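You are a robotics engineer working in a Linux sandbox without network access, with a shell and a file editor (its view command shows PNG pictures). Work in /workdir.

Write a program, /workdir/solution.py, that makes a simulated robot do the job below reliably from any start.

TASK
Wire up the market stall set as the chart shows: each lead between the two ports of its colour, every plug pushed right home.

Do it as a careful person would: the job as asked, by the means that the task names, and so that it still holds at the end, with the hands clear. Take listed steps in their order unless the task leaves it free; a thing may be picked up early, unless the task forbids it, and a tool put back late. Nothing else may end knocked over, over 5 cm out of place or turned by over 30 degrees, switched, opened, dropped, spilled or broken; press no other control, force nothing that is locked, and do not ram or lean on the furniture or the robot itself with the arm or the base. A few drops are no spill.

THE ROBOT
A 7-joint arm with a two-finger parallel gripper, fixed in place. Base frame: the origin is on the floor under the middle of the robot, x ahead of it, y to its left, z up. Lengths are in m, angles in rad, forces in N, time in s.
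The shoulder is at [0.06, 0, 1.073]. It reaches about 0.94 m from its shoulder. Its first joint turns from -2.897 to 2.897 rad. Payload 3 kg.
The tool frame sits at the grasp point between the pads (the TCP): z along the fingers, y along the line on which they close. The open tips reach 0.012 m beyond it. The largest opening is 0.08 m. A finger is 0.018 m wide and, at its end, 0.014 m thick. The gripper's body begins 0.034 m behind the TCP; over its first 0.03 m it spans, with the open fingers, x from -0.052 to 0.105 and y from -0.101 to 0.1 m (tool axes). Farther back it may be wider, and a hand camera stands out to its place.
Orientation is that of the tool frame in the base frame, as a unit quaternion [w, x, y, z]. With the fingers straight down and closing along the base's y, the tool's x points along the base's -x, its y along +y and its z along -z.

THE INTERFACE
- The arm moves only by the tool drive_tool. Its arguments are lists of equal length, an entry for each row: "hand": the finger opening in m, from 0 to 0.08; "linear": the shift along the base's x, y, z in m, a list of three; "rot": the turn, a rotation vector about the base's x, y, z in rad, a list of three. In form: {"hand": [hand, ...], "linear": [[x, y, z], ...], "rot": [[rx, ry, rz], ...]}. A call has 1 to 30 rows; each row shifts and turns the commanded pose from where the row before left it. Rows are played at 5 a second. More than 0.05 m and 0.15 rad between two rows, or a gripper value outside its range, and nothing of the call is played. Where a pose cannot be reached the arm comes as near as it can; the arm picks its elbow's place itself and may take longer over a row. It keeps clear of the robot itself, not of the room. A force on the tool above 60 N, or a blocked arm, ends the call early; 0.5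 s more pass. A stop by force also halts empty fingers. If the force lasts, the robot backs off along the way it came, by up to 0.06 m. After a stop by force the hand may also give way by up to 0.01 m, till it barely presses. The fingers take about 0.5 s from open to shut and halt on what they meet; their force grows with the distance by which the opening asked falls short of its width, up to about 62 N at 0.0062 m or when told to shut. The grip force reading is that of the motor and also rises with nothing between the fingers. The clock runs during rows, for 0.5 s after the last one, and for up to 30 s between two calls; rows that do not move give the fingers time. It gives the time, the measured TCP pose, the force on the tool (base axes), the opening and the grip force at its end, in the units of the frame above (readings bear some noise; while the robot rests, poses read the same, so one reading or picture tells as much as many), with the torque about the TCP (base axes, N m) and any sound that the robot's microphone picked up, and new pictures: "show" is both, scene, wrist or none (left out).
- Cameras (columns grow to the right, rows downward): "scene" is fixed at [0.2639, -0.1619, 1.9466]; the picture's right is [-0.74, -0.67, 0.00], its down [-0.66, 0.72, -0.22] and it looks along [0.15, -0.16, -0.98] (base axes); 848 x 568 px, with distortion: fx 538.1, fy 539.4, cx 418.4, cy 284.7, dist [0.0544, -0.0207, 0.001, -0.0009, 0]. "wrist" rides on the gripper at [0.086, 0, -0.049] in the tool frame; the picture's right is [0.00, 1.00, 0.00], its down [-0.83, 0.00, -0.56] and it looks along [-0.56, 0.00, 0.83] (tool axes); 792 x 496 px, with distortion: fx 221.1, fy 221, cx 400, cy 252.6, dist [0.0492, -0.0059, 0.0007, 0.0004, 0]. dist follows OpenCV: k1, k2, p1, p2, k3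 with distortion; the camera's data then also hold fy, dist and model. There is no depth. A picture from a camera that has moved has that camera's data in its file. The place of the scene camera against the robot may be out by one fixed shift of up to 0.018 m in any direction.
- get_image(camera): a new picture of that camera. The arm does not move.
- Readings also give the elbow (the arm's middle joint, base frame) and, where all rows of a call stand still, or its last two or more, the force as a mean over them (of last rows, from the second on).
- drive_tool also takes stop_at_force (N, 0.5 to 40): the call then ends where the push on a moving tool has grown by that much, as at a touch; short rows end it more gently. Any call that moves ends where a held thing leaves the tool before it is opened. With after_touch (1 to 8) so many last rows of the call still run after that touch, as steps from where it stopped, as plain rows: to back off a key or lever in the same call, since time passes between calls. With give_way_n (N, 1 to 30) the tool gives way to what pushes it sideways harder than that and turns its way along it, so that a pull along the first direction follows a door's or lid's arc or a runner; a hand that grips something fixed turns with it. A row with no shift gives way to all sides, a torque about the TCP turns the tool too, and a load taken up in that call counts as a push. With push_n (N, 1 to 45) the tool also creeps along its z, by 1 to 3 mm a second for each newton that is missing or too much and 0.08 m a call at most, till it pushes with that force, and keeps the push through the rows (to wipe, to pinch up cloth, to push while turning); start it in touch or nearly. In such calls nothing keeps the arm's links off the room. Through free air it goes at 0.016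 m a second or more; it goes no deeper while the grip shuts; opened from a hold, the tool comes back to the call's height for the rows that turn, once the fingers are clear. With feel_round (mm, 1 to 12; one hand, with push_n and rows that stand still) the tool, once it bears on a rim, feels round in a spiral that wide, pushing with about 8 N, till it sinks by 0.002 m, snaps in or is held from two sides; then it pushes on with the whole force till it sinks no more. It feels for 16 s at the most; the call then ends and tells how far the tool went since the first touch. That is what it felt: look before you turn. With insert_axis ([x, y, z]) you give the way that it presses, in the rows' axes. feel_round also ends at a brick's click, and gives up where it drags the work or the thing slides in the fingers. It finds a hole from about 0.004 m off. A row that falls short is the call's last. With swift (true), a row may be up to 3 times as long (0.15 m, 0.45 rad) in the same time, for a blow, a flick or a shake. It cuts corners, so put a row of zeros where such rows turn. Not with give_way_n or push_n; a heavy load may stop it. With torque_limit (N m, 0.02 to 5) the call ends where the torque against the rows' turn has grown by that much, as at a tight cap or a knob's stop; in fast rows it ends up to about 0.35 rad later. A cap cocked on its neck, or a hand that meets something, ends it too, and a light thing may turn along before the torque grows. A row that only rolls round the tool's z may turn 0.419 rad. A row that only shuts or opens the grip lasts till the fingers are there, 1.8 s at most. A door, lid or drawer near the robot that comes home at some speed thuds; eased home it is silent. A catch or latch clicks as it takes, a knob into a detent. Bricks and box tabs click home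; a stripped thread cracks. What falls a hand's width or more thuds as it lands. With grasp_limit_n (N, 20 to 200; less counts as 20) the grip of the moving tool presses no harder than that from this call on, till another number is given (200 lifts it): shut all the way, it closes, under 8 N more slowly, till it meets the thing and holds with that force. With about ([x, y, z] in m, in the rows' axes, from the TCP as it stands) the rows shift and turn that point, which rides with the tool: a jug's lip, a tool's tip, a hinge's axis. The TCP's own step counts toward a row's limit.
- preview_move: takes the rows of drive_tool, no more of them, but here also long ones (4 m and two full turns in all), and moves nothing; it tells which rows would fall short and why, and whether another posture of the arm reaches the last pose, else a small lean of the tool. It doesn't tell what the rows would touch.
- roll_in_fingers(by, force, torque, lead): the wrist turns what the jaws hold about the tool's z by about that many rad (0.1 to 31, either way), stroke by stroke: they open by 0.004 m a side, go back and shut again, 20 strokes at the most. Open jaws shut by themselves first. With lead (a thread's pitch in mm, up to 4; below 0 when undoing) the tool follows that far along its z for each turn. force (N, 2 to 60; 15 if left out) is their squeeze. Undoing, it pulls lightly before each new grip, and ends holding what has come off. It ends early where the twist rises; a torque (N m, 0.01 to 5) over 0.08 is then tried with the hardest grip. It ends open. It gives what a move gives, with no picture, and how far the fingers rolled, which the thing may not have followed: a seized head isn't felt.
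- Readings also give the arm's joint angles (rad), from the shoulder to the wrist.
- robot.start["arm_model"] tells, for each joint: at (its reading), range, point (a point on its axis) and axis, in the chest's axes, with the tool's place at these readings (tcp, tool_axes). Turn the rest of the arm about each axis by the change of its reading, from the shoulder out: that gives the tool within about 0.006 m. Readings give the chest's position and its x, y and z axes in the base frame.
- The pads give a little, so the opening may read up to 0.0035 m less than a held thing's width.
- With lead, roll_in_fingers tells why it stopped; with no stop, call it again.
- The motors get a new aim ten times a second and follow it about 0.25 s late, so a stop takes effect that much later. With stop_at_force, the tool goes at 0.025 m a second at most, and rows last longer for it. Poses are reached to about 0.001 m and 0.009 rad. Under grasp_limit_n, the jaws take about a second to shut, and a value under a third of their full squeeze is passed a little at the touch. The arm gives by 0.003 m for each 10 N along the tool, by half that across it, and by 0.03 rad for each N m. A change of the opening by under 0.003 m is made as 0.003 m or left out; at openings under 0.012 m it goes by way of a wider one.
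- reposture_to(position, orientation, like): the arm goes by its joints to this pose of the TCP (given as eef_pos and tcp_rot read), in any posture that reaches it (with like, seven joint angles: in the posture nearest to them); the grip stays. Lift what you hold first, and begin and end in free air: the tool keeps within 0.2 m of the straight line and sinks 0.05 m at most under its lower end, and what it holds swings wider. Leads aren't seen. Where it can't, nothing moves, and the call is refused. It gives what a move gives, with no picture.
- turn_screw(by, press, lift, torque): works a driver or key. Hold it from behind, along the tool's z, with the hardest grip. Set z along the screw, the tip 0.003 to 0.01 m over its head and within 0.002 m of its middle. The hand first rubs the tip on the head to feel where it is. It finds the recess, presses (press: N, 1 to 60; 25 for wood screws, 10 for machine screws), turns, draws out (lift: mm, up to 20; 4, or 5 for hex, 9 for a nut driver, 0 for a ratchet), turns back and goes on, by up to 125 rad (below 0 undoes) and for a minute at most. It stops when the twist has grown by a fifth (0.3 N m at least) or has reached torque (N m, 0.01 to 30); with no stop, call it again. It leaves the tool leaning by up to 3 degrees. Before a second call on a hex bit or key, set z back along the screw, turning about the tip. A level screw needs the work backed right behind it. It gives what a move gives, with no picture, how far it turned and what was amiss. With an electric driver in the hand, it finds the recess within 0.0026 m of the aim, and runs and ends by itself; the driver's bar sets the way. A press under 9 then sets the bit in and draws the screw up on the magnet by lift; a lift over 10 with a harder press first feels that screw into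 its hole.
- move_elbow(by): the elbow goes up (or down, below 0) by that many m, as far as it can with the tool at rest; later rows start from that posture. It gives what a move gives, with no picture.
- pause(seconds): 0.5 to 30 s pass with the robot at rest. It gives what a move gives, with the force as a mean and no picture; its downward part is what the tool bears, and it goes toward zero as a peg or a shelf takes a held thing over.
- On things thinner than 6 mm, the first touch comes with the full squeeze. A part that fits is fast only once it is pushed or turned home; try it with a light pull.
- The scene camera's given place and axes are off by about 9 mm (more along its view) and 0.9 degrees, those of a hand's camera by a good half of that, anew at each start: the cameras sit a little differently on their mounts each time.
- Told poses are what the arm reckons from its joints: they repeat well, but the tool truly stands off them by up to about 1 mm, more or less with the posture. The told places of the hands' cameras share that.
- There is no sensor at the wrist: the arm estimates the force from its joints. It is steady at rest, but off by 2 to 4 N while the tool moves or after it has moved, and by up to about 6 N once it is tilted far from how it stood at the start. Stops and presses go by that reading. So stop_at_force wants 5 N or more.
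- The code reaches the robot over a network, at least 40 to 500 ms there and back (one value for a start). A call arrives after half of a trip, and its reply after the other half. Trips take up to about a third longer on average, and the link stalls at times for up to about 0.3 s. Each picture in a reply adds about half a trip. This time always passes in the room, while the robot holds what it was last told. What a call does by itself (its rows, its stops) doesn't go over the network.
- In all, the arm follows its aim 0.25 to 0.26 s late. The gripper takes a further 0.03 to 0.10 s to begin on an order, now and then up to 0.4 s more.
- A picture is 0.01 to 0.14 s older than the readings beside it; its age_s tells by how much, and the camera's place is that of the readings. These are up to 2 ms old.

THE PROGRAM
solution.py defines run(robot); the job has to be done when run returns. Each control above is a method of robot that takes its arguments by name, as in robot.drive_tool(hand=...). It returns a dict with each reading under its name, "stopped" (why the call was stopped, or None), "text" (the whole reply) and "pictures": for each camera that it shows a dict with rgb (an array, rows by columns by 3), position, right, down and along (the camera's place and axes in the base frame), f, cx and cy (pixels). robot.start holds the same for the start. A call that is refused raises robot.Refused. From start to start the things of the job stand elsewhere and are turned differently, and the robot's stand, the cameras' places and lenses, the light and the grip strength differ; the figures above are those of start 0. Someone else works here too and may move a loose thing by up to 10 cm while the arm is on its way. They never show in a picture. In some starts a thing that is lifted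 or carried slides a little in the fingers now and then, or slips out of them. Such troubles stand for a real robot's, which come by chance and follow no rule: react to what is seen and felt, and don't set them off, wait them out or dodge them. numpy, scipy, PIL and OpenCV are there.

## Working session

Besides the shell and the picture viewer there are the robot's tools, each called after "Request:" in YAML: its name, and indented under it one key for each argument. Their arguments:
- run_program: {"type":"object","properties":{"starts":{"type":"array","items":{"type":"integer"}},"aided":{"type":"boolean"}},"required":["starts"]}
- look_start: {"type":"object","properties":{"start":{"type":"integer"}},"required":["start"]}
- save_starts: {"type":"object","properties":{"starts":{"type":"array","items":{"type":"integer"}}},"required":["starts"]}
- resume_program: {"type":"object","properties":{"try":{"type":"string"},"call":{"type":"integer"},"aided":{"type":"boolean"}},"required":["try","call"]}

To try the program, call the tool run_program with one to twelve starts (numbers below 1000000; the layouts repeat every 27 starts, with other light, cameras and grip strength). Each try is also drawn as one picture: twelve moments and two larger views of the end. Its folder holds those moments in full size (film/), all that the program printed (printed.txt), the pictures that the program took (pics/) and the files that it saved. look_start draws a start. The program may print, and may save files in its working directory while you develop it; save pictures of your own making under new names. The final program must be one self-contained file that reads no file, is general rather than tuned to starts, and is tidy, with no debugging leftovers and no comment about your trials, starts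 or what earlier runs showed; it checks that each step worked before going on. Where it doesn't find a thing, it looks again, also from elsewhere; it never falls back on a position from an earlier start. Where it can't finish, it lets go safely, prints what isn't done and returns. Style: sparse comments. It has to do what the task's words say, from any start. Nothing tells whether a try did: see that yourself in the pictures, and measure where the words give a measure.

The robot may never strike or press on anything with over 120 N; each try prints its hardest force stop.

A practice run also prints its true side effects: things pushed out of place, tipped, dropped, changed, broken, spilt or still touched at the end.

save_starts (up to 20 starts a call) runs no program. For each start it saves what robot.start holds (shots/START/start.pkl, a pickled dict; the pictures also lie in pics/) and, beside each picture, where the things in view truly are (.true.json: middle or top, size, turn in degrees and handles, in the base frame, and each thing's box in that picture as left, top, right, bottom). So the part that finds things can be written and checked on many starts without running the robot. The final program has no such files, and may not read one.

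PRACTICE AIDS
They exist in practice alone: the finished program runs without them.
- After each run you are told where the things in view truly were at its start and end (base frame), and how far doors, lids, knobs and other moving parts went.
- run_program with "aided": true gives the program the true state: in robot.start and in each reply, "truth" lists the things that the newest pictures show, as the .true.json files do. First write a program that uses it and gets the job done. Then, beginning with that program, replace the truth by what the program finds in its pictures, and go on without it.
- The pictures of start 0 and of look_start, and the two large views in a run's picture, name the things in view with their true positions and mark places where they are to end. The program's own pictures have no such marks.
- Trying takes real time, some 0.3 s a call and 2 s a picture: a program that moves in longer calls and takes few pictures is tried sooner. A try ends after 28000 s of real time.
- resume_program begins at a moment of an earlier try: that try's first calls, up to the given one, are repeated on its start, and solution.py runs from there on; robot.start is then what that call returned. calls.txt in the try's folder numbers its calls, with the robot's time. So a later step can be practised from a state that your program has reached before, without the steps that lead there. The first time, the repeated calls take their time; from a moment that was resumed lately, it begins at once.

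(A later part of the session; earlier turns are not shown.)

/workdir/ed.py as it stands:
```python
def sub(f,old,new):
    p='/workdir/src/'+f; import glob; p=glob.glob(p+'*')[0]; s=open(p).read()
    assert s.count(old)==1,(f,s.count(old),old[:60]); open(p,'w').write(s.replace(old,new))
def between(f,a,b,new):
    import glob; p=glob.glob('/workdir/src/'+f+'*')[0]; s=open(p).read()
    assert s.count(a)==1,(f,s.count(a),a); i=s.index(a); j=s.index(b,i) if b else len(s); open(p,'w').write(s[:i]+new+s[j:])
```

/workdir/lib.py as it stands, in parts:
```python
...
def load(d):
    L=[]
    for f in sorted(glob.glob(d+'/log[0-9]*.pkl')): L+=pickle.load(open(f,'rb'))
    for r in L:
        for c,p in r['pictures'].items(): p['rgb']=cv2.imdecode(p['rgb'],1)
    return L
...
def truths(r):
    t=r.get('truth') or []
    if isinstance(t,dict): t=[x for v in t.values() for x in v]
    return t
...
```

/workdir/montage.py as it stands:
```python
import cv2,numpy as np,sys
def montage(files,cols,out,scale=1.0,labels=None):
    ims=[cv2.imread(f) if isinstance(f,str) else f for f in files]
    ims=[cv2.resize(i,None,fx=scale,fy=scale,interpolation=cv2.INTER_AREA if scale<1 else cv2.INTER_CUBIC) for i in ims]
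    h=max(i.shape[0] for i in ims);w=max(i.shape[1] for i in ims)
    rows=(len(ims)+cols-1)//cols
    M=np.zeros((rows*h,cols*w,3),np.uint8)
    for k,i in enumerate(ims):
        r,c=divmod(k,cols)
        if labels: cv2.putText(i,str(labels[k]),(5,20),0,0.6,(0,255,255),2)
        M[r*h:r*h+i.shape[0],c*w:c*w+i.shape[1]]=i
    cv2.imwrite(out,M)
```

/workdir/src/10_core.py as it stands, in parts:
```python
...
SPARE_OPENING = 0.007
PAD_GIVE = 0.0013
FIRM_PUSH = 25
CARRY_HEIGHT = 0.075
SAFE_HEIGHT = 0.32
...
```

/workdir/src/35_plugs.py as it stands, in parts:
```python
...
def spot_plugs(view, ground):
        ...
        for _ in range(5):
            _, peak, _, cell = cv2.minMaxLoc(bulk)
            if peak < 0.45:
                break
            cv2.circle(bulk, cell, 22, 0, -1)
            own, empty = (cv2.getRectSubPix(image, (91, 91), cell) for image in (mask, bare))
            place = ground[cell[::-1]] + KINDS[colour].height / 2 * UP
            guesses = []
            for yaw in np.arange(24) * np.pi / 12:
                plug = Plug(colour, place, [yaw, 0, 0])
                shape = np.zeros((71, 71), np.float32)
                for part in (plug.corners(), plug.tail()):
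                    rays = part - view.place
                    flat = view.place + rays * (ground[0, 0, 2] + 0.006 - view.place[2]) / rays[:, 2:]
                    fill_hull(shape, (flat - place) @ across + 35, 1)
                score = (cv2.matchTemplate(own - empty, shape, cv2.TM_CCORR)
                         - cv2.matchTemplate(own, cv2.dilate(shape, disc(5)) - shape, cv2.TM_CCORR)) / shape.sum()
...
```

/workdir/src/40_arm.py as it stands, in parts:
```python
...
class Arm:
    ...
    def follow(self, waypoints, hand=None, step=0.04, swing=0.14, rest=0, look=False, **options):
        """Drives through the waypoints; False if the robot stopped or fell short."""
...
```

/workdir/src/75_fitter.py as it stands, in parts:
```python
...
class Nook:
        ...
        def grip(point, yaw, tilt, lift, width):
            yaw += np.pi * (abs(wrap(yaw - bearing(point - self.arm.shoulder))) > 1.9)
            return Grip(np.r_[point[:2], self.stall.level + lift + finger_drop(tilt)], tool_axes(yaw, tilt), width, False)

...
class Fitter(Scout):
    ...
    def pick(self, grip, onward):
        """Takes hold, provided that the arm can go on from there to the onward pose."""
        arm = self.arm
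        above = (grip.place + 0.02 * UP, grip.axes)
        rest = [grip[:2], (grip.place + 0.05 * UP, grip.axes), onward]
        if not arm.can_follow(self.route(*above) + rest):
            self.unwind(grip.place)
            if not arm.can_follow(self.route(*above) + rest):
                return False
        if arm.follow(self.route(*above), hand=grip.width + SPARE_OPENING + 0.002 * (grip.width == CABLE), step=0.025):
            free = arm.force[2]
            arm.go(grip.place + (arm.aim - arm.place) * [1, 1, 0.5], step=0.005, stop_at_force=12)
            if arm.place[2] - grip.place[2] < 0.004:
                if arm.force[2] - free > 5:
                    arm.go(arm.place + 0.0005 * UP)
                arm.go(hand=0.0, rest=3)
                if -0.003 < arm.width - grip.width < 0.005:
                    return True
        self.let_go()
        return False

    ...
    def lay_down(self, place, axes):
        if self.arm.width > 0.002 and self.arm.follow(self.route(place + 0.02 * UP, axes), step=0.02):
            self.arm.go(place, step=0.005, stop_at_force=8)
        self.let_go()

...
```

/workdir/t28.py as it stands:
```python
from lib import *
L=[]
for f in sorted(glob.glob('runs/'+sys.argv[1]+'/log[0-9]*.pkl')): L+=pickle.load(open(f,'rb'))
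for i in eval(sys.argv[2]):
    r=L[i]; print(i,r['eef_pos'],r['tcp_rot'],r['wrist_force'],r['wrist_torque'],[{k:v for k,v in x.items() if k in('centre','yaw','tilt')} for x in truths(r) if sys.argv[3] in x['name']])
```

View /workdir/viz/a.png

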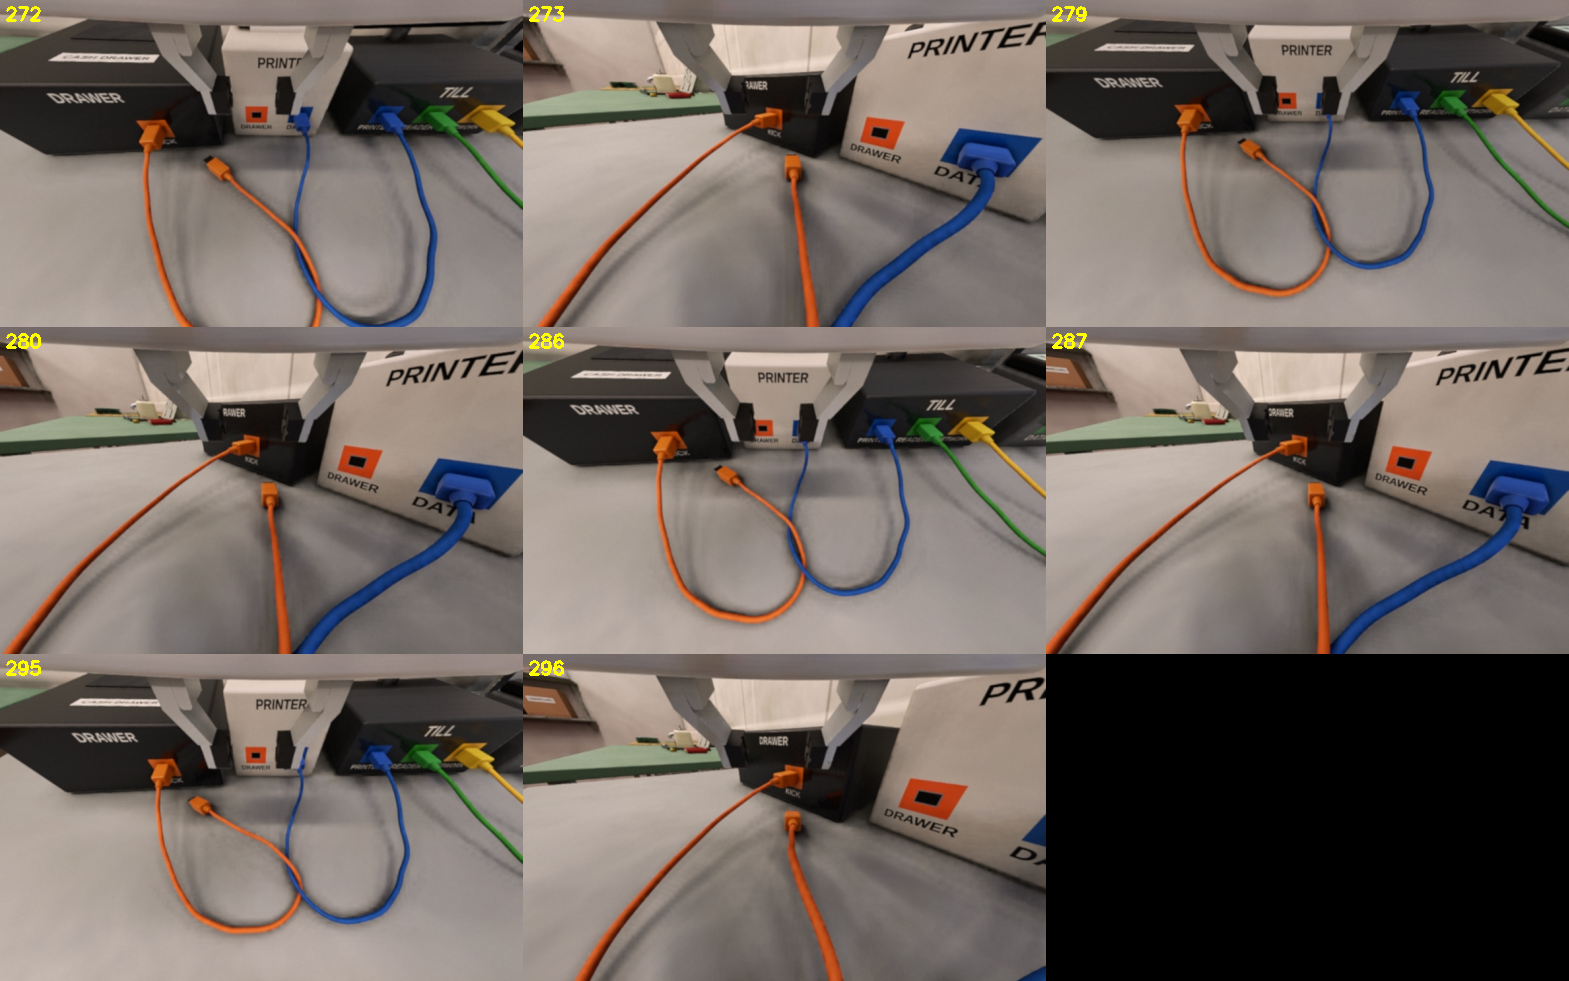

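```bash
cd /workdir && python - <<'E'
from ed import *
sub('75',"if self.arm.width > 0.002 and self.arm.follow(","if self.arm.width > EMPTY and self.arm.follow(")
sub('75',"if -0.003 < arm.width - grip.width < 0.005:","if max(grip.width - 0.0035, EMPTY) < arm.width < grip.width + 0.005:")
sub('10',"PAD_GIVE = 0.0013\n","PAD_GIVE = 0.0013\nEMPTY = 0.0007\n")
E
grep -E "^(loose|push)" runs/025_start10/dbg.txt; sed -n '/#141 /,/#155 /p' runs/025_start10/dbg.txt | cut -c1-120; python t28.py 025_start10 "[141,143,145,147,149,151,153,175,200]" drawer | sed 's/.*\[{/{/'; cat t25.py; cat layouts.py | head -40
```

```text
loose orange 5 [ 21.5 445.3  40.1] 10.379316949950626
loose red 4 [ -58.5 -353.5   40.1] -0.22352738219273174
push drawer 0.018000000000000002 0.45 0.08299999999999999 -3.2408430523462854
loose orange 1 [ 31.2 456.4  40.7] 7.713336737123271
loose orange 2 [ 32.6 457.   40.1] 6.9429604446261655
push drawer 0.01 0.45 0.04 -1.1006424313412617
loose orange 1 [ 35.4 456.2  41.7] 8.890261164496437
loose orange 2 [ 40.9 458.2  40.2] 8.235780701580342
push drawer 0.01 0.45 0.04 -1.1006424313412617
loose orange 1 [ 40.6 460.4  41.8] 5.624863279360129
loose orange 2 [ 47.9 463.2  39.9] 6.233047156016388
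   #141 t=273.1 [0.6188 0.4232 0.8518] err [-0.1 -0.3  0.1] F [-2.03  0.32  2.21] w 0.0299 0.1 P  
  plugs o[-75. 457.] 15 m0.97
  port 0
push drawer 0.018000000000000002 0.45 0.08299999999999999 -3.2408430523462854
   #142 t=276.2 [0.6983 0.521  0.8018] err [ 0.4  0.2 -0. ] F [-1.7  2.3  1. ] w 0.0 38.4   
   #143 t=279.9 [0.7215 0.5385 0.8013] err [ 0.3 -0.6 -0.5] F [0.7 0.  1. ] w 0.0 38.3   
   #144 t=282.2 [0.6451 0.4346 0.8362] err [-0.  -0.6 -0.6] F [-2.13  0.82 -0.14] w 0.0795 0.0 P  
loose orange 1 [ 31.2 456.4  40.7] 7.713336737123271
   #145 t=284.8 [0.681  0.4705 0.8368] err [ 0.4  0.4 -0.5] F [-0.2   0.55  1.54] w 0.0795 0.0 P  
loose orange 2 [ 32.6 457.   40.1] 6.9429604446261655
push drawer 0.01 0.45 0.04 -1.1006424313412617
   #146 t=287.0 [0.7152 0.49   0.8008] err [ 0.6 -0.  -0.9] F [-0.9  2.5  1.3] w 0.0 34.6   
   #147 t=290.1 [0.7291 0.4978 0.8018] err [0.3 0.4 0.1] F [-0.1  2.3 -1.4] w 0.0 34.2   
   #148 t=292.4 [0.6425 0.4385 0.8364] err [ 0.3 -0.2 -0.3] F [-1.22  1.05  0.46] w 0.08 0.0 P  
loose orange 1 [ 35.4 456.2  41.7] 8.890261164496437
   #149 t=295.0 [0.6844 0.4682 0.8381] err [ 0.1  0.3 -0.3] F [-1.25  0.83 -0.42] w 0.08 0.0 P  
loose orange 2 [ 40.9 458.2  40.2] 8.235780701580342
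push drawer 0.01 0.45 0.04 -1.1006424313412617
   #150 t=297.3 [0.7232 0.4896 0.8014] err [ 1.1  0.4 -0.5] F [-1.1  0.7  2. ] w 0.0 37.9   
   #151 t=300.4 [0.7365 0.4966 0.801 ] err [ 0.4 -0.3 -0.9] F [ 0.7 -0.2 -0.4] w 0.0 38.0   
   #152 t=302.6 [0.6417 0.4385 0.8363] err [ 0.6 -0.3 -0.6] F [-0.77  1.91  1.32] w 0.08 0.1 P  
loose orange 1 [ 40.6 460.4  41.8] 5.624863279360129
   #153 t=305.4 [0.6914 0.4748 0.8383] err [ 0.2 -0.3 -0.2] F [-1.17  1.39  0.21] w 0.08 0.1 P  
loose orange 2 [ 47.9 463.2  39.9] 6.233047156016388
== orange 1 t=305
   #154 t=308.0 [0.6219 0.422  0.8514] err [ 0.5 -0.  -0.3] F [-2.84  1.46  2.35] w 0.0302 0.0 P  
  plugs o[-75. 457.] 15 m0.97
  port 0
   #155 t=311.0 [0.629  0.4622 0.8135] err [ 0.5 -0.5 -0.7] F [ 0.01 -0.3   0.85] w 0.04 0.0 P  
{'centre': [0.875, 0.484, 0.785], 'yaw': -89.0, 'tilt': 0}]
{'centre': [0.89, 0.487, 0.785], 'yaw': -91.0, 'tilt': 0}]
{'centre': [0.89, 0.487, 0.785], 'yaw': -91.0, 'tilt': 0}]
{'centre': [0.899, 0.487, 0.785], 'yaw': -91.0, 'tilt': 0}]
{'centre': [0.899, 0.487, 0.785], 'yaw': -91.0, 'tilt': 0}]
{'centre': [0.906, 0.489, 0.785], 'yaw': -92.0, 'tilt': 0}]
{'centre': [0.906, 0.489, 0.785], 'yaw': -92.0, 'tilt': 0}]
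{'centre': [0.919, 0.491, 0.785], 'yaw': -91.0, 'tilt': 0}]
200 [0.5056, -0.209, 0.7548] [0.272, 0.077, 0.959, -0.02] [-1.5, -0.5, 1.0] [-0.07, -0.14, -0.13] []
from layouts import *
import lib,time
lib.dbg=lambda *a: print('     ',*[round(x,3) if isinstance(x,float) else x for x in a])
for s in range(27):
    st,arm,T=layout(s); arm.stall=st; sc=Scout(arm,st); o=[]
    for k,p in enumerate(st.ports):
        h,r=best_hold(arm,p,TABLE_HOLDS)
        if h!=TABLE_HOLDS[0] or r<0.005: o.append('p%d %s%.2f:%.0f/%.0f/%.0f'%(k,'SL'[h.along<0],h.roll,r*1e3,1e3*best_hold(arm,p,TABLE_HOLDS,0.003,enough=1)[1],1e3*best_hold(arm,p,PRESS_HOLDS,enough=1)[1]))
    print(s,*o)
    for e in (LooseEnd(sc,*st.ports[:2]),LooseEnd(sc,*st.ports[:-3:-1])):
        if e.port.device=='drawer' and has_room(arm,e.port,0.003): e.port.filled=True
        if not e.would_do(e.port,0.003):
            t=time.time(); pl=e.plan_push()
            if not pl: print('      no push',e.port.device); 
            if not pl and e.port.device=='battery': e.plan_slide()
            if pl: print('       back',np.round(e.neighbour.local(e.outline(e.port)).max(0)[0],3),np.round(e.neighbour.local(e.outline(pl[1])).max(0)[0],3))
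            if time.time()-t>2: print('      t',time.time()-t)
from lib import *
import json,types
def things(s):
    T={}
    for f in glob.glob('shots/%d/pics/*.true.json'%s)+glob.glob('shots/%d/pics/*.true.json'%(s+27)):
        t=json.load(open(f)); t=t if isinstance(t,list) else t.get('things',t)
        for x in t:
            T.setdefault(x['name'],[])
            if all(np.linalg.norm(np.subtract(x['centre'],y['centre'])[:2])>0.02 for y in T[x['name']]): T[x['name']].append(x)
    return T
if __name__=='__main__':
    L,lens,st=setup('runs/019_start0')
    T={x['name']:x for r in L[:15] for x in truths(r)}
    for n,p in (('stall till',st.ports[4]),('stall cash drawer',st.ports[0])): print(n,T[n],p.local(np.array(T[n]['centre'])),np.degrees(p.yaw))
    print([round(st.ports[4].local(p.place)[1],4) for p in st.ports[1:-1]])
    print([ (s,[k[6:10] for k in things(s) if 'plug' not in k and 'lead' not in k]) for s in range(27)])
def layout(s):
    o=pickle.load(open('viz/layouts.pkl','rb'))[s]
    st=Stall(np.array([p[0] for p in o['ports'][1:-1]]))
    for i in (0,-1): st.ports[i].place,st.ports[i].yaw=o['ports'][i]
    if s in (7,8):
        a,l,y={7:(0.103,-0.018,-32),8:(0.083,-0.044,-22)}[s]
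        st.ports[-1].place,st.ports[-1].yaw=st.ports[-2].at(a,l),st.yaw+np.radians(y)
    arm=Arm(types.SimpleNamespace(start=pickle.load(open('shots/%d/start.pkl'%s,'rb'))))
    return st,arm,o['T']
```

```bash
cd /workdir && python t25.py 2>&1 | cut -c1-200
```

```text
0 p9 L0.58:-2/-0/-2
      push battery 0.014 -0.45 -0.099 4.594
       back 0.265 0.271
1
2 p1 L0.00:-0/3/5 p9 L0.58:-2/0/-2
      push drawer 0.006 0.0 -0.046 0.933
       back 0.244 0.252
      push battery 0.03 -0.45 -0.099 9.844
       back 0.259 0.271
3
4 p0 L0.00:-0/1/1
      no push drawer
5 p9 L0.58:-4/-2/-4
      push battery 0.03 -0.45 -0.099 9.844
       back 0.256 0.268
6 p0 L0.00:5/12/10 p9 S0.30:5/17/14
7 p0 L0.00:5/9/8 p1 L0.00:-5/-4/-2 p9 L0.00:-25/-25/-25
      push drawer 0.01 0.0 -0.046 1.554
       back 0.238 0.251
      no push battery
      slide -0.02 -0.02 28.075
      t 4.226498126983643
8 p0 L0.00:5/8/9 p9 S0.45:-21/-23/-21
      no push battery
      slide -0.01 -0.01 20.054
      t 2.619046688079834
9 p3 L0.00:3/6/8
10 p0 L0.00:-1/2/4 p8 L-0.58:3/5/3
      push drawer 0.018 0.45 0.083 -3.241
       back 0.31 0.319
11
12 p1 L0.00:-4/-2/-0
      push drawer 0.01 0.0 -0.046 1.554
       back 0.245 0.252
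13
14 p1 L0.00:-2/1/3
      push drawer 0.006 0.0 -0.046 0.933
       back 0.242 0.25
15 p0 L0.00:5/8/8
16
17 p0 L0.00:1/3/8 p9 S0.45:5/15/14
18 p0 L0.00:4/6/8
19 p9 L0.58:0/3/0
      push battery 0.01 -0.45 -0.099 3.281
       back 0.257 0.262
20
21
22 p0 L0.00:5/8/8 p9 S0.58:-3/-2/-3
      push battery 0.018 -0.45 -0.099 5.906
       back 0.247 0.255
23
24 p0 L0.00:5/7/8 p9 S0.30:5/17/14
25
26 p9 S0.58:5/10/10
```

```bash
cd /workdir && cat > t29.py <<'E'
from lib import *
for d in ('025_start5','021_start2'):
    L=[]
    for f in sorted(glob.glob('runs/'+d+'/log[0-9]*.pkl')): L+=pickle.load(open(f,'rb'))
    k=[i for i,r in enumerate(L) if r.get('stopped') and ' N' in str(r['stopped']) and 'above' in r['text']+str(r['stopped'])] or [i for i,r in enumerate(L) if r.get('stopped')]
    print(d,k)
    for i in range(k[0]-1,k[0]+3):
        r=L[i]; print(i,r['time'],r['eef_pos'],r['wrist_force'],r['wrist_torque'],r['stopped'],[{k:v for k,v in x.items() if k in('centre','yaw','tilt','size')} for x in truths(r) if 'battery' in x['name']])
    print(L[k[0]]['text'][:900])
E
python t29.py; cat exp5.py; cat mkexp.py; ls runs | tail -30 | tr '\n' ' '
```

```text
025_start5 [20]
19 59.8 [0.658, -0.4027, 0.798] [-2.7, 2.0, 0.1] [-0.24, -0.29, 0.16] None [{'centre': [0.805, -0.411, 0.817], 'size': [0.16, 0.2, 0.167], 'yaw': -117.0, 'tilt': 0}]
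20 64.5 [0.6897, -0.4569, 0.7975] [-3.6, 2.3, 0.3] [-0.23, -0.01, 0.11] stopped in row 19: the force on the tool passed its limit at 108 N (the readings are from after the stop); the commanded pose is now the measured one [{'centre': [0.815, -0.426, 0.817], 'size': [0.16, 0.2, 0.167], 'yaw': -103.0, 'tilt': 0}]
21 66.9 [0.6627, -0.4431, 0.7982] [-0.4, 1.2, -0.5] [-0.16, -0.13, 0.06] None [{'centre': [0.815, -0.426, 0.817], 'size': [0.16, 0.2, 0.167], 'yaw': -103.0, 'tilt': 0}]
22 71.0 [0.6641, -0.3239, 0.8345] [-1.3, 1.0, 0.4] [-0.25, -0.32, 0.06] None [{'centre': [0.815, -0.426, 0.817], 'size': [0.16, 0.2, 0.167], 'yaw': -103.0, 'tilt': 0}]
time: 64.5
eef_pos: [0.6897, -0.4569, 0.7975]
tcp_rot: [0.337, 0.127, 0.932, -0.045]
wrist_force: [-3.6, 2.3, 0.3]
wrist_torque: [-0.23, -0.01, 0.11]
gripper_width: 0.0
grip_force: 0.3
joint angles: [-0.311, 1.0, -0.361, 1.447, 1.587, 0.382, -1.571]
elbow: [0.3439, -0.122, 1.179]
joints allow a turn about the tool's z of: [3.491, -2.094]
chest position: [-0.0001, 0.0, 1.0729]
chest axes: [[1.0, 0.0, 0.0], [0.0, 1.0, 0.0], [0.0, 0.0, 1.0]]
stops so far: 1, the hardest at 108 N
stopped in row 19: the force on the tool passed its limit at 108 N (the readings are from after the stop); the commanded pose is now the measured one
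021_start2 [21, 31, 33, 45]
20 59.1 [0.7485, -0.4612, 0.8101] [-19.9, 2.6, 0.2] [-0.06, 0.06, 0.27] None [{'centre': [0.871, -0.407, 0.83], 'size': [0.16, 0.2, 0.167], 'yaw': -98.0, 'tilt': 0}]
21 60.1 [0.7492, -0.4611, 0.8138] [-0.9, 1.6, 0.6] [-0.13, 0.05, 0.09] stopped in row 2: the force on the tool passed its limit at 128 N (the readings are from after the stop); the commanded pose is now the measured one [{'centre': [0.872, -0.408, 0.83], 'size': [0.16, 0.2, 0.167], 'yaw': -97.0, 'tilt': 0}]
22 63.4 [0.718, -0.3726, 0.8471] [1.4, 0.8, 0.5] [-0.12, -0.05, -0.01] None [{'centre': [0.873, -0.407, 0.83], 'size': [0.16, 0.2, 0.167], 'yaw': -98.0, 'tilt': 0}]
23 65.9 [0.6637, -0.3199, 0.8493] [1.3, 0.3, -0.8] [-0.15, 0.09, -0.06] None [{'centre': [0.873, -0.407, 0.83], 'size': [0.16, 0.2, 0.167], 'yaw': -98.0, 'tilt': 0}]
time: 60.1
eef_pos: [0.7492, -0.4611, 0.8138]
tcp_rot: [0.341, 0.087, 0.935, -0.033]
wrist_force: [-0.9, 1.6, 0.6]
wrist_torque: [-0.13, 0.05, 0.09]
gripper_width: 0.0
grip_force: 23.1
joint angles: [-0.571, 1.066, 0.01, 1.25, 0.969, 0.281, -1.251]
elbow: [0.327, -0.1699, 1.154]
joints allow a turn about the tool's z of: [3.316, -3.491]
chest position: [-0.0002, 0.0002, 1.0729]
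chest axes: [[1.0, 0.0001, 0.0001], [-0.0001, 1.0, -0.0001], [-0.0001, 0.0001, 1.0]]
stops so far: 1, the hardest at 128 N
stopped in row 2: the force on the tool passed its limit at 128 N (the readings are from after the stop); the commanded pose is now the measured one
def run(robot):
    arm,stall=resumed(robot); f=Fitter(arm,stall)
    try:
        tilt=SHORT_HOLD.tilt
        for k,roll in ((9,0.6),(8,-0.5),(9,0.35)):
            port=stall.ports[k]
            place,axes=home_pose(port,SHORT_HOLD)
            tip=(port.at(0.010,0.0005,0.0006)-place)@axes
            class S(Socket):
                def pose(self,depth,yaw=0.0,pitch=0.0):
                    axes=tool_axes(self.mouth.yaw+yaw,self.tilt-pitch,roll)
                    return self.mouth.at(*(self.trim+[depth,0,0]))-axes@self.held_tip,axes
            arm.go(place-0.05*port.axes[:,0],axes,step=0.015)
            s=S(f,port,port.place,tip,tilt)
            p,a=s.pose(-0.03)
            dbg('roll',roll,'lowest',(p+HAND@a.T)[:,2].min()-stall.level)
            arm.go(p,a,swing=0.07,stop_at_force=15)
            dbg(arm.reply['joint angles'])
            if s.enter(False): dbg('home',s.push_home())
            arm.look(arm.place)
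            if roll!=0.35: s.leave()
        f.let_go(); arm.look()
    finally: dbg_end(arm)
# mkexp.py RUNDIR EXPFILE : solution.py = src + survey literal + experiment
import sys,pickle,glob,numpy as np
S=pickle.load(open(sys.argv[1]+'/survey.pkl','rb'))
src=''.join(open(f).read() for f in sorted(glob.glob('src/*.py')))
src+='''
def resumed(robot):
    arm=Arm(robot); dbg_start(arm)
    arm.lens.error=np.array(%r); arm.lens.white=np.array(%r)
    P=%r
    stall=Stall(np.array([p[0] for p in P[1:-1]]))
    for i in (0,-1): stall.ports[i].place,stall.ports[i].yaw=np.array(P[i][0]),P[i][1]
    STATE.update(stall=stall,arm=arm)
    if robot.start["grip_force"]>10: arm.hand=0.0
    return arm,stall
'''%(S['error'].tolist(),S['white'].tolist(),[(p[1].tolist(),float(p[2])) for p in S['ports']])
open('solution.py','w').write(src+open(sys.argv[2]).read())
010_start22 010_start24 010_start25 010_start26 011_start7 012_start7 013_start7 014_start10 015_start23 016_start23 017_start23 018_start23 019_start0 019_start10 019_start17 019_start2 019_start4 019_start7 020_start23 021_start0 021_start2 022_start2 023_start2 024_start2 025_start10 025_start17 025_start4 025_start5 025_start7 025_start8 
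```

```bash
cd /workdir && ls runs/024_start2 runs/023_start2 runs/022_start2; for r in 022 023 024; do echo == $r; head -c 1500 runs/${r}_start2/printed.txt; grep -c . runs/${r}_start2/calls.txt; grep -i "stopped" runs/${r}_start2/dbg.txt | cut -c1-200| head; grep -v "^   " runs/${r}_start2/dbg.txt | head -30 | cut -c1-160; done; ls -t *.py | head -12
```

```text
runs/022_start2:
calls.txt
film
film.png
printed.txt
solution.py

runs/023_start2:
calls.txt
film
film.png
printed.txt
solution.py

runs/024_start2:
calls.txt
film
film.png
printed.txt
solution.py
== 022
-0.03 4 [0.7258, -0.4552, 0.8119] [0.6, -0.8, 0.3] [0.16, -0.08, 0.08] 0.0  
-0.01 2 [0.7161, -0.4538, 0.8125] [0.9, 0.6, 0.2] [-0.07, 0.06, 0.01] 0.0  
0.019 7 [0.7346, -0.4563, 0.8116] [0.3, -0.2, -0.3] [-0.01, -0.02, 0.05] 0.0  
-0.017 2 [0.7174, -0.4545, 0.8113] [0.1, 1.2, -0.7] [-0.18, -0.07, -0.02] 0.0  
0.019 7 [0.737, -0.4571, 0.8121] [0.4, -0.3, 0.6] [-0.01, 0.07, 0.02] 0.0  
-0.017 2 [0.7195, -0.4548, 0.8117] [0.6, 0.2, -0.8] [-0.05, -0.1, 0.06] 0.0  
0.019 7 [0.739, -0.4574, 0.8115] [0.2, 0.5, -1.6] [-0.08, -0.14, 0.02] 0.0  
-0.017 2 [0.7224, -0.4547, 0.8124] [0.2, -0.4, 0.0] [0.03, 0.07, 0.06] 0.0  
0.019 7 [0.741, -0.4578, 0.8121] [-0.3, -0.5, 1.0] [-0.01, -0.04, 0.09] 0.0  
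-0.017 2 [0.7246, -0.4556, 0.8121] [1.3, 0.8, -0.4] [-0.06, 0.05, -0.07] 0.0  
30
== 023

 0 0.0
0  -9  -8  -6  -6  -6  -6  
 0.003 0.0
1  -5  -4  -4  -2  -2  -3  
 0.025 0.0
1  -0 it at 60 N  -2  -2  0  -2  -3  
 0.04 0.004
1  -2  -2  -5  -3  -4  -2  48
== 024

 0.03 0.0
0 -10 -11 -6 -3 -5 -7 -7 0row 15:at 60 N  -3 -5 -8 -7 -8 -6 -5 -5 -8 -6 -5 -9 
 0.03 0.014
-0 -7 -5 0row 5: t 60 N ( -7 -6 -7 -6 -7 -2 -7 -5 -8 -6 -6 -7 -4 -7 -6 -7 -7 
 0.05 0.0
1 -7 -8 -6 -3 -6 -9 -7 -5 -6 -3 -5 -9 -8 -7 -4 -6 -5 -7 -6 -9 
 0.05 0.014
-0 -9 -8 -6 -4 -5 -5 -10 -6 -5 -3 1row 5: t 60 N ( -8 -8 -10 -7 -4 -5 -5 -10 -6 104
t29.py
sum.py
s2.py
solution.py
ed.py
t28.py
t27.py
t26.py
t25.py
t24.py
t23.py
t22.pygrep: runs/022_start2/dbg.txt: No such file or directory
grep: runs/022_start2/dbg.txt: No such file or directory
grep: runs/023_start2/dbg.txt: No such file or directory
grep: runs/023_start2/dbg.txt: No such file or directory
grep: runs/024_start2/dbg.txt: No such file or directory
grep: runs/024_start2/dbg.txt: No such file or directory
```

```bash
cd /workdir && tail -42 runs/024_start2/solution.py; head -30 runs/021_start2/calls.txt | cut -c1-100 | tail -14; head -24 runs/025_start5/calls.txt | cut -c1-100 | tail -8
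```

```text
import numpy as np
def run(robot):
    y=np.radians(-7.0); a=np.array([np.cos(y),np.sin(y),0]); l=np.array([-a[1],a[0],0])
    p0=np.array(robot.start['eef_pos']); aim=[p0+[0.0069,0.0019,0.0016]]
    def go(ps,hand=0.0,**o):
        rows=np.diff([aim[0]]+ps,axis=0).round(4); n=len(rows)
        r=robot.drive_tool(hand=[hand]*n,linear=rows.tolist(),rot=[[0,0,0]]*n,**o)
        aim[0]=np.array(r['eef_pos']) if r['stopped'] else aim[0]+rows.sum(0)
        f=np.array(r['wrist_force'])@a
        print('%.0f'%f,r['stopped'][11:18]+r['stopped'][58:66] if r['stopped'] else '',r.get('heard',''),sep='',end=' ')
        return None if r['stopped'] else f
    off=0.001
    for left,hand in ((0.03,0.0),(0.03,0.014),(0.05,0.0),(0.05,0.014)):
        print('\n',left,hand)
        b=p0+left*l+off*a
        go([aim[0]-0.008*a,aim[0]-0.016*a,b-0.01*a,b-0.01*a,b-0.007*a,b-0.005*a,b-0.003*a],hand)
        for i in range(20):
            b=p0+left*l+off*a
            f=go([b+d*0.001*a+(0.001*np.sin(k+i))*l for k,d in enumerate([0,-2,1,2,3]*6)],hand)
            if f is not None: off+=(f+7)*0.00015
17 47.0 s drive_tool
18 49.5 s drive_tool
19 53.2 s drive_tool
20 59.1 s drive_tool
21 60.1 s drive_tool
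22 63.4 s drive_tool
23 65.9 s drive_tool
24 68.5 s drive_tool
25 71.6 s drive_tool
26 72.1 s preview_move
27 73.7 s drive_tool
28 75.3 s drive_tool
29 77.0 s drive_tool
30 80.0 s drive_tool
17 52.3 s drive_tool
18 55.4 s drive_tool
19 59.8 s drive_tool
20 64.5 s drive_tool
21 66.9 s drive_tool
22 71.0 s drive_tool
23 73.7 s drive_tool
24 77.2 s drive_tool
```

```bash
cd /workdir && cat > solution.py <<'E'
import numpy as np,re
def run(robot):
    y=np.radians(-27.0); a=np.array([np.cos(y),np.sin(y),0]); l=np.array([-a[1],a[0],0])
    p0=np.array(robot.start['eef_pos']); aim=[p0.copy()]; rng=np.random.default_rng(0)
    def go(ps,hand=0.0,**o):
        rows=np.diff([aim[0]]+ps,axis=0).round(4); n=len(rows)
        r=robot.drive_tool(hand=[hand]*n,linear=rows.tolist(),rot=[[0,0,0]]*n,**o)
        aim[0]=np.array(r['eef_pos']) if r['stopped'] else aim[0]+rows.sum(0)
        return r
    off=0.026
    r=go([p0+d*a for d in np.linspace(0.004,off,7)]); print(r['wrist_force'])
    res={'slow':[0,[]],'fast':[0,[]]}
    for i in range(50):
        mode=('slow','fast')[i%2]
        go([p0+(off-0.03)*a,p0+(off-0.015)*a])
        ps=[]
        for c in range(4):
            off+=0.00012; b=p0+off*a+rng.uniform(0,0.004)*l
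            ps+=[b+d*0.001*a for d in ([-10,-5,0,0,-5,-10,-15] if mode=='slow' else [-15,-10,-5,0,0,-30,-30])]
        r=go(ps)
        if r['stopped']:
            row,f=map(int,re.findall(r'\d+',r['stopped'])[:2]); res[mode][0]+=row/7; res[mode][1].append(((row-1)%7+1,f))
        else: res[mode][0]+=4
    print(res)
    print(go([p0+(off+d)*a for d in (-0.015,-0.01,-0.005,0)])['wrist_force'])
E
```

```text
(no output)
```

Request:
resume_program:
  try: "025_start5"
  call: 19

```text
start 5: the program ran to its end; ended at 403 s after 102 calls; force stops 22, the hardest at 60 N; side effects: none; picture: runs/026_start5/film.png
truly, at the start (base frame, m): orange lead middle [0.481, 0.335, 0.736]; orange plug middle [0.608, 0.338, 0.741], turned -109.0 degrees; orange plug middle [0.58, 0.256, 0.741], turned -109.0 degrees; blue lead middle [0.485, 0.127, 0.736]; blue plug middle [0.601, 0.175, 0.738], turned -87.0 degrees; blue plug middle [0.605, 0.089, 0.738], turned -87.0 degrees; green lead middle [0.555, 0.121, 0.74]; green plug middle [0.668, 0.17, 0.739], turned -87.0 degrees; green plug middle [0.672, 0.084, 0.738], turned -87.0 degrees; yellow lead middle [0.457, 0.007, 0.737]; yellow plug middle [0.585, -0.031, 0.741], turned -126.0 degrees; yellow plug middle [0.516, -0.105, 0.742], turned -130.0 degrees; red lead middle [0.492, -0.116, 0.736]; red plug middle [0.611, -0.079, 0.739], turned -98.0 degrees; red plug middle [0.608, -0.166, 0.739], turned -92.0 degrees
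truly, at the end (base frame, m): orange lead middle [0.481, 0.335, 0.736]; orange plug middle [0.608, 0.338, 0.741], turned -109.0 degrees; orange plug middle [0.58, 0.256, 0.741], turned -109.0 degrees; blue lead middle [0.485, 0.127, 0.736]; blue plug middle [0.601, 0.175, 0.738], turned -87.0 degrees; blue plug middle [0.605, 0.089, 0.738], turned -87.0 degrees; green lead middle [0.555, 0.121, 0.74]; green plug middle [0.668, 0.17, 0.739], turned -87.0 degrees; green plug middle [0.672, 0.084, 0.738], turned -87.0 degrees; yellow lead middle [0.457, 0.007, 0.737]; yellow plug middle [0.585, -0.031, 0.741], turned -126.0 degrees; yellow plug middle [0.516, -0.105, 0.742], turned -130.0 degrees; red lead middle [0.492, -0.116, 0.736]; red plug middle [0.611, -0.079, 0.739], turned -98.0 degrees; red plug middle [0.608, -0.166, 0.739], turned -92.0 degrees; battery pack middle [0.814, -0.425, 0.817], turned -109.0 degrees
[-18.0, 12.4, 2.6]
{'slow': [80.00000000000001, [(3, 60), (5, 60), (5, 60), (3, 60), (3, 60), (3, 60), (3, 60), (3, 60)]], 'fast': [80.57142857142857, [(4, 60), (4, 60), (4, 60), (4, 60), (4, 60), (6, 60), (4, 60), (4, 60), (4, 60), (6, 60), (4, 60), (6, 60), (6, 60)]]}
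[-1.4, 1.9, 0.4]
```

```bash
cd /workdir && grep -n -A12 "def push(self" runs/021_start2/solution.py; cat > solution.py <<'E'
import numpy as np,re
def run(robot):
    y=np.radians(-27.0); a=np.array([np.cos(y),np.sin(y),0]); l=np.array([-a[1],a[0],0]); U=np.array([0,0,1.])
    p0=np.array(robot.start['eef_pos']); aim=[p0.copy()]; rng=np.random.default_rng(0)
    def go(ps,hand=0.0,rot=np.zeros(3),**o):
        rows=np.diff([aim[0]]+ps,axis=0).round(4); n=len(rows)
        r=robot.drive_tool(hand=[hand]*n,linear=rows.tolist(),rot=[(rot/n).tolist()]*n,**o)
        aim[0]=np.array(r['eef_pos']) if r['stopped'] else aim[0]+rows.sum(0)
        return r
    off=0.02
    for name,hand,rot,up in (('tilt.95',0.0,-0.25*l,0),('open30',0.03,0*l,0),('tilt.9yaw',0.0,-0.2*l+0.2*U,0),('open70',0.07,-0.15*l,0),('tilt1.25',0.0,-0.55*l,0.035),('base',0.0,0*l,0)):
        q=p0+up*U+(hand/2)*l
        go([aim[0]-0.015*a,q+(off-0.02)*a],hand); go([q+(off-0.02)*a]*5,hand,rot)
        off-=0.008
        go([q+(off-0.005)*a,q+off*a],hand)
        for k in range(12):
            off+=0.0015; f=-np.array(go([q+off*a],hand)['wrist_force'])@a
            if f>12: break
        n=0;S=[]
        for i in range(16):
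            go([q+(off-0.015)*a],hand)
            ps=[]
            for c in range(4):
                off+=0.00004; b=q+off*a+rng.uniform(0,0.004)*l
                ps+=[b+d*0.001*a for d in [-10,-5,0,0,-5,-10,-15]]
            r=go(ps,hand)
            if r['stopped']:
                row,g=map(int,re.findall(r'\d+',r['stopped'])[:2]); n+=row/7; S.append(g)
            else: n+=4
        print(name,round(f),round(n),S,go([q+(off+d)*a for d in (-0.015,-0.01,-0.005,0)],hand)['wrist_force'],round(off,4))
        go([aim[0]-0.025*a],hand); go([aim[0]]*5,hand,-rot); go([aim[0]+0.008*a],hand)
E
```

```text
1167:    def push(self, path, pose):
1168-        arm, port = self.arm, self.port
1169-        if not self.scout.travel(*path[0], hand=0.0):
1170-            return
1171-        if arm.follow(path[1:-1], step=0.003, stop_at_force=40):
1172-            self.stall.put(port, pose.place, pose.yaw)
1173-        arm.go(arm.aim - 0.03 * port.axes[:, 0], step=0.01)
1174-        if port.filled:
1175-            self.scout.seated(port, [self.scout.look_at_seat(port, left) for left in (0.03, -0.07)])
1176-        else:
1177-            self.scout.look_at_port(port)
1178-
1179-    def plan_slide(self):
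```

Request:
resume_program:
  try: "025_start5"
  call: 19

```text
start 5: the program crashed; ended at 575 s after 174 calls; force stops 7, the hardest at 60 N; side effects: none; picture: runs/027_start5/film.png
truly, at the start (base frame, m): orange lead middle [0.481, 0.335, 0.736]; orange plug middle [0.608, 0.338, 0.741], turned -109.0 degrees; orange plug middle [0.58, 0.256, 0.741], turned -109.0 degrees; blue lead middle [0.485, 0.127, 0.736]; blue plug middle [0.601, 0.175, 0.738], turned -87.0 degrees; blue plug middle [0.605, 0.089, 0.738], turned -87.0 degrees; green lead middle [0.555, 0.121, 0.74]; green plug middle [0.668, 0.17, 0.739], turned -87.0 degrees; green plug middle [0.672, 0.084, 0.738], turned -87.0 degrees; yellow lead middle [0.457, 0.007, 0.737]; yellow plug middle [0.585, -0.031, 0.741], turned -126.0 degrees; yellow plug middle [0.516, -0.105, 0.742], turned -130.0 degrees; red lead middle [0.492, -0.116, 0.736]; red plug middle [0.611, -0.079, 0.739], turned -98.0 degrees; red plug middle [0.608, -0.166, 0.739], turned -92.0 degrees
truly, at the end (base frame, m): orange lead middle [0.481, 0.335, 0.736]; orange plug middle [0.608, 0.338, 0.741], turned -109.0 degrees; orange plug middle [0.58, 0.256, 0.741], turned -109.0 degrees; blue lead middle [0.485, 0.127, 0.736]; blue plug middle [0.601, 0.175, 0.738], turned -87.0 degrees; blue plug middle [0.605, 0.089, 0.738], turned -87.0 degrees; green lead middle [0.555, 0.121, 0.74]; green plug middle [0.668, 0.17, 0.739], turned -87.0 degrees; green plug middle [0.672, 0.084, 0.738], turned -87.0 degrees; yellow lead middle [0.457, 0.007, 0.737]; yellow plug middle [0.585, -0.031, 0.741], turned -126.0 degrees; yellow plug middle [0.516, -0.105, 0.742], turned -130.0 degrees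; red lead middle [0.492, -0.116, 0.736]; red plug middle [0.611, -0.079, 0.739], turned -98.0 degrees; red plug middle [0.608, -0.166, 0.739], turned -92.0 degrees; battery pack middle [0.807, -0.413, 0.817], turned -115.0 degrees
tilt.95 12 50 [60, 60, 60, 60, 60, 60] [-16.1, 12.5, 3.1] 0.0251
open30 12 64 [] [-16.6, 9.1, -0.5] 0.0271
tilt.9yaw 13 62 [60] [-14.4, 8.3, 1.6] 0.0262
open70 13 64 [] [-18.1, -9.3, 1.0] 0.0237
Traceback (most recent call last):
  File "solution.py", line 13, in run
    go([aim[0]-0.015*a,q+(off-0.02)*a],hand); go([q+(off-0.02)*a]*5,hand,rot)
    ~~^^^^^^^^^^^^^^^^^^^^^^^^^^^^^^^^^^^^^^
  File "solution.py", line 7, in go
    r=robot.drive_tool(hand=[hand]*n,linear=rows.tolist(),rot=[(rot/n).tolist()]*n,**o)
Refused: row 2 steps farther than a row can; nothing moved
```

```bash
cd /workdir && python - <<'E'
s=open('solution.py').read()
i=s.index("(('tilt.95'"); j=s.index(":\n",i)
s=s[:i]+"(('open30',0.03,0*l,0),('open30 yaw.15',0.03,0.15*U,0),('open50 yaw.15',0.05,0.15*U-0.1*l,0),('shut yaw.15',0.0,0.15*U,0))"+s[j:]
s=s.replace("range(16)","range(24)").replace("off+=0.00004","off+=0.00009").replace("if f>12","if f>14")
s=s.replace("go([aim[0]-0.015*a,q+(off-0.02)*a],hand);","go([aim[0]-0.015*a,(aim[0]-0.015*a+q+(off-0.02)*a)/2,q+(off-0.02)*a],hand);")
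open('solution.py','w').write(s)
E
```

```text
(no output)
```

Request:
resume_program:
  try: "025_start5"
  call: 19

```text
start 5: the program ran to its end; ended at 827 s after 238 calls; force stops 4, the hardest at 60 N; side effects: none; picture: runs/028_start5/film.png
truly, at the start (base frame, m): orange lead middle [0.481, 0.335, 0.736]; orange plug middle [0.608, 0.338, 0.741], turned -109.0 degrees; orange plug middle [0.58, 0.256, 0.741], turned -109.0 degrees; blue lead middle [0.485, 0.127, 0.736]; blue plug middle [0.601, 0.175, 0.738], turned -87.0 degrees; blue plug middle [0.605, 0.089, 0.738], turned -87.0 degrees; green lead middle [0.555, 0.121, 0.74]; green plug middle [0.668, 0.17, 0.739], turned -87.0 degrees; green plug middle [0.672, 0.084, 0.738], turned -87.0 degrees; yellow lead middle [0.457, 0.007, 0.737]; yellow plug middle [0.585, -0.031, 0.741], turned -126.0 degrees; yellow plug middle [0.516, -0.105, 0.742], turned -130.0 degrees; red lead middle [0.492, -0.116, 0.736]; red plug middle [0.611, -0.079, 0.739], turned -98.0 degrees; red plug middle [0.608, -0.166, 0.739], turned -92.0 degrees
truly, at the end (base frame, m): orange lead middle [0.481, 0.335, 0.736]; orange plug middle [0.608, 0.338, 0.741], turned -109.0 degrees; orange plug middle [0.58, 0.256, 0.741], turned -109.0 degrees; blue lead middle [0.485, 0.127, 0.736]; blue plug middle [0.601, 0.175, 0.738], turned -87.0 degrees; blue plug middle [0.605, 0.089, 0.738], turned -87.0 degrees; green lead middle [0.555, 0.121, 0.74]; green plug middle [0.668, 0.17, 0.739], turned -87.0 degrees; green plug middle [0.672, 0.084, 0.738], turned -87.0 degrees; yellow lead middle [0.457, 0.007, 0.737]; yellow plug middle [0.585, -0.031, 0.741], turned -126.0 degrees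; yellow plug middle [0.516, -0.105, 0.742], turned -130.0 degrees; red lead middle [0.492, -0.116, 0.736]; red plug middle [0.611, -0.079, 0.739], turned -98.0 degrees; red plug middle [0.608, -0.166, 0.739], turned -92.0 degrees; battery pack middle [0.813, -0.425, 0.817], turned -108.0 degrees
open30 14 92 [60, 60] [-26.7, 13.4, 0.5] 0.0326
open30 yaw.15 18 96 [] [-24.0, 15.1, 4.7] 0.0348
open50 yaw.15 21 96 [] [-20.4, 12.8, 0.9] 0.0384
shut yaw.15 17 91 [60, 60] [-28.3, 9.5, 0.9] 0.0496
```

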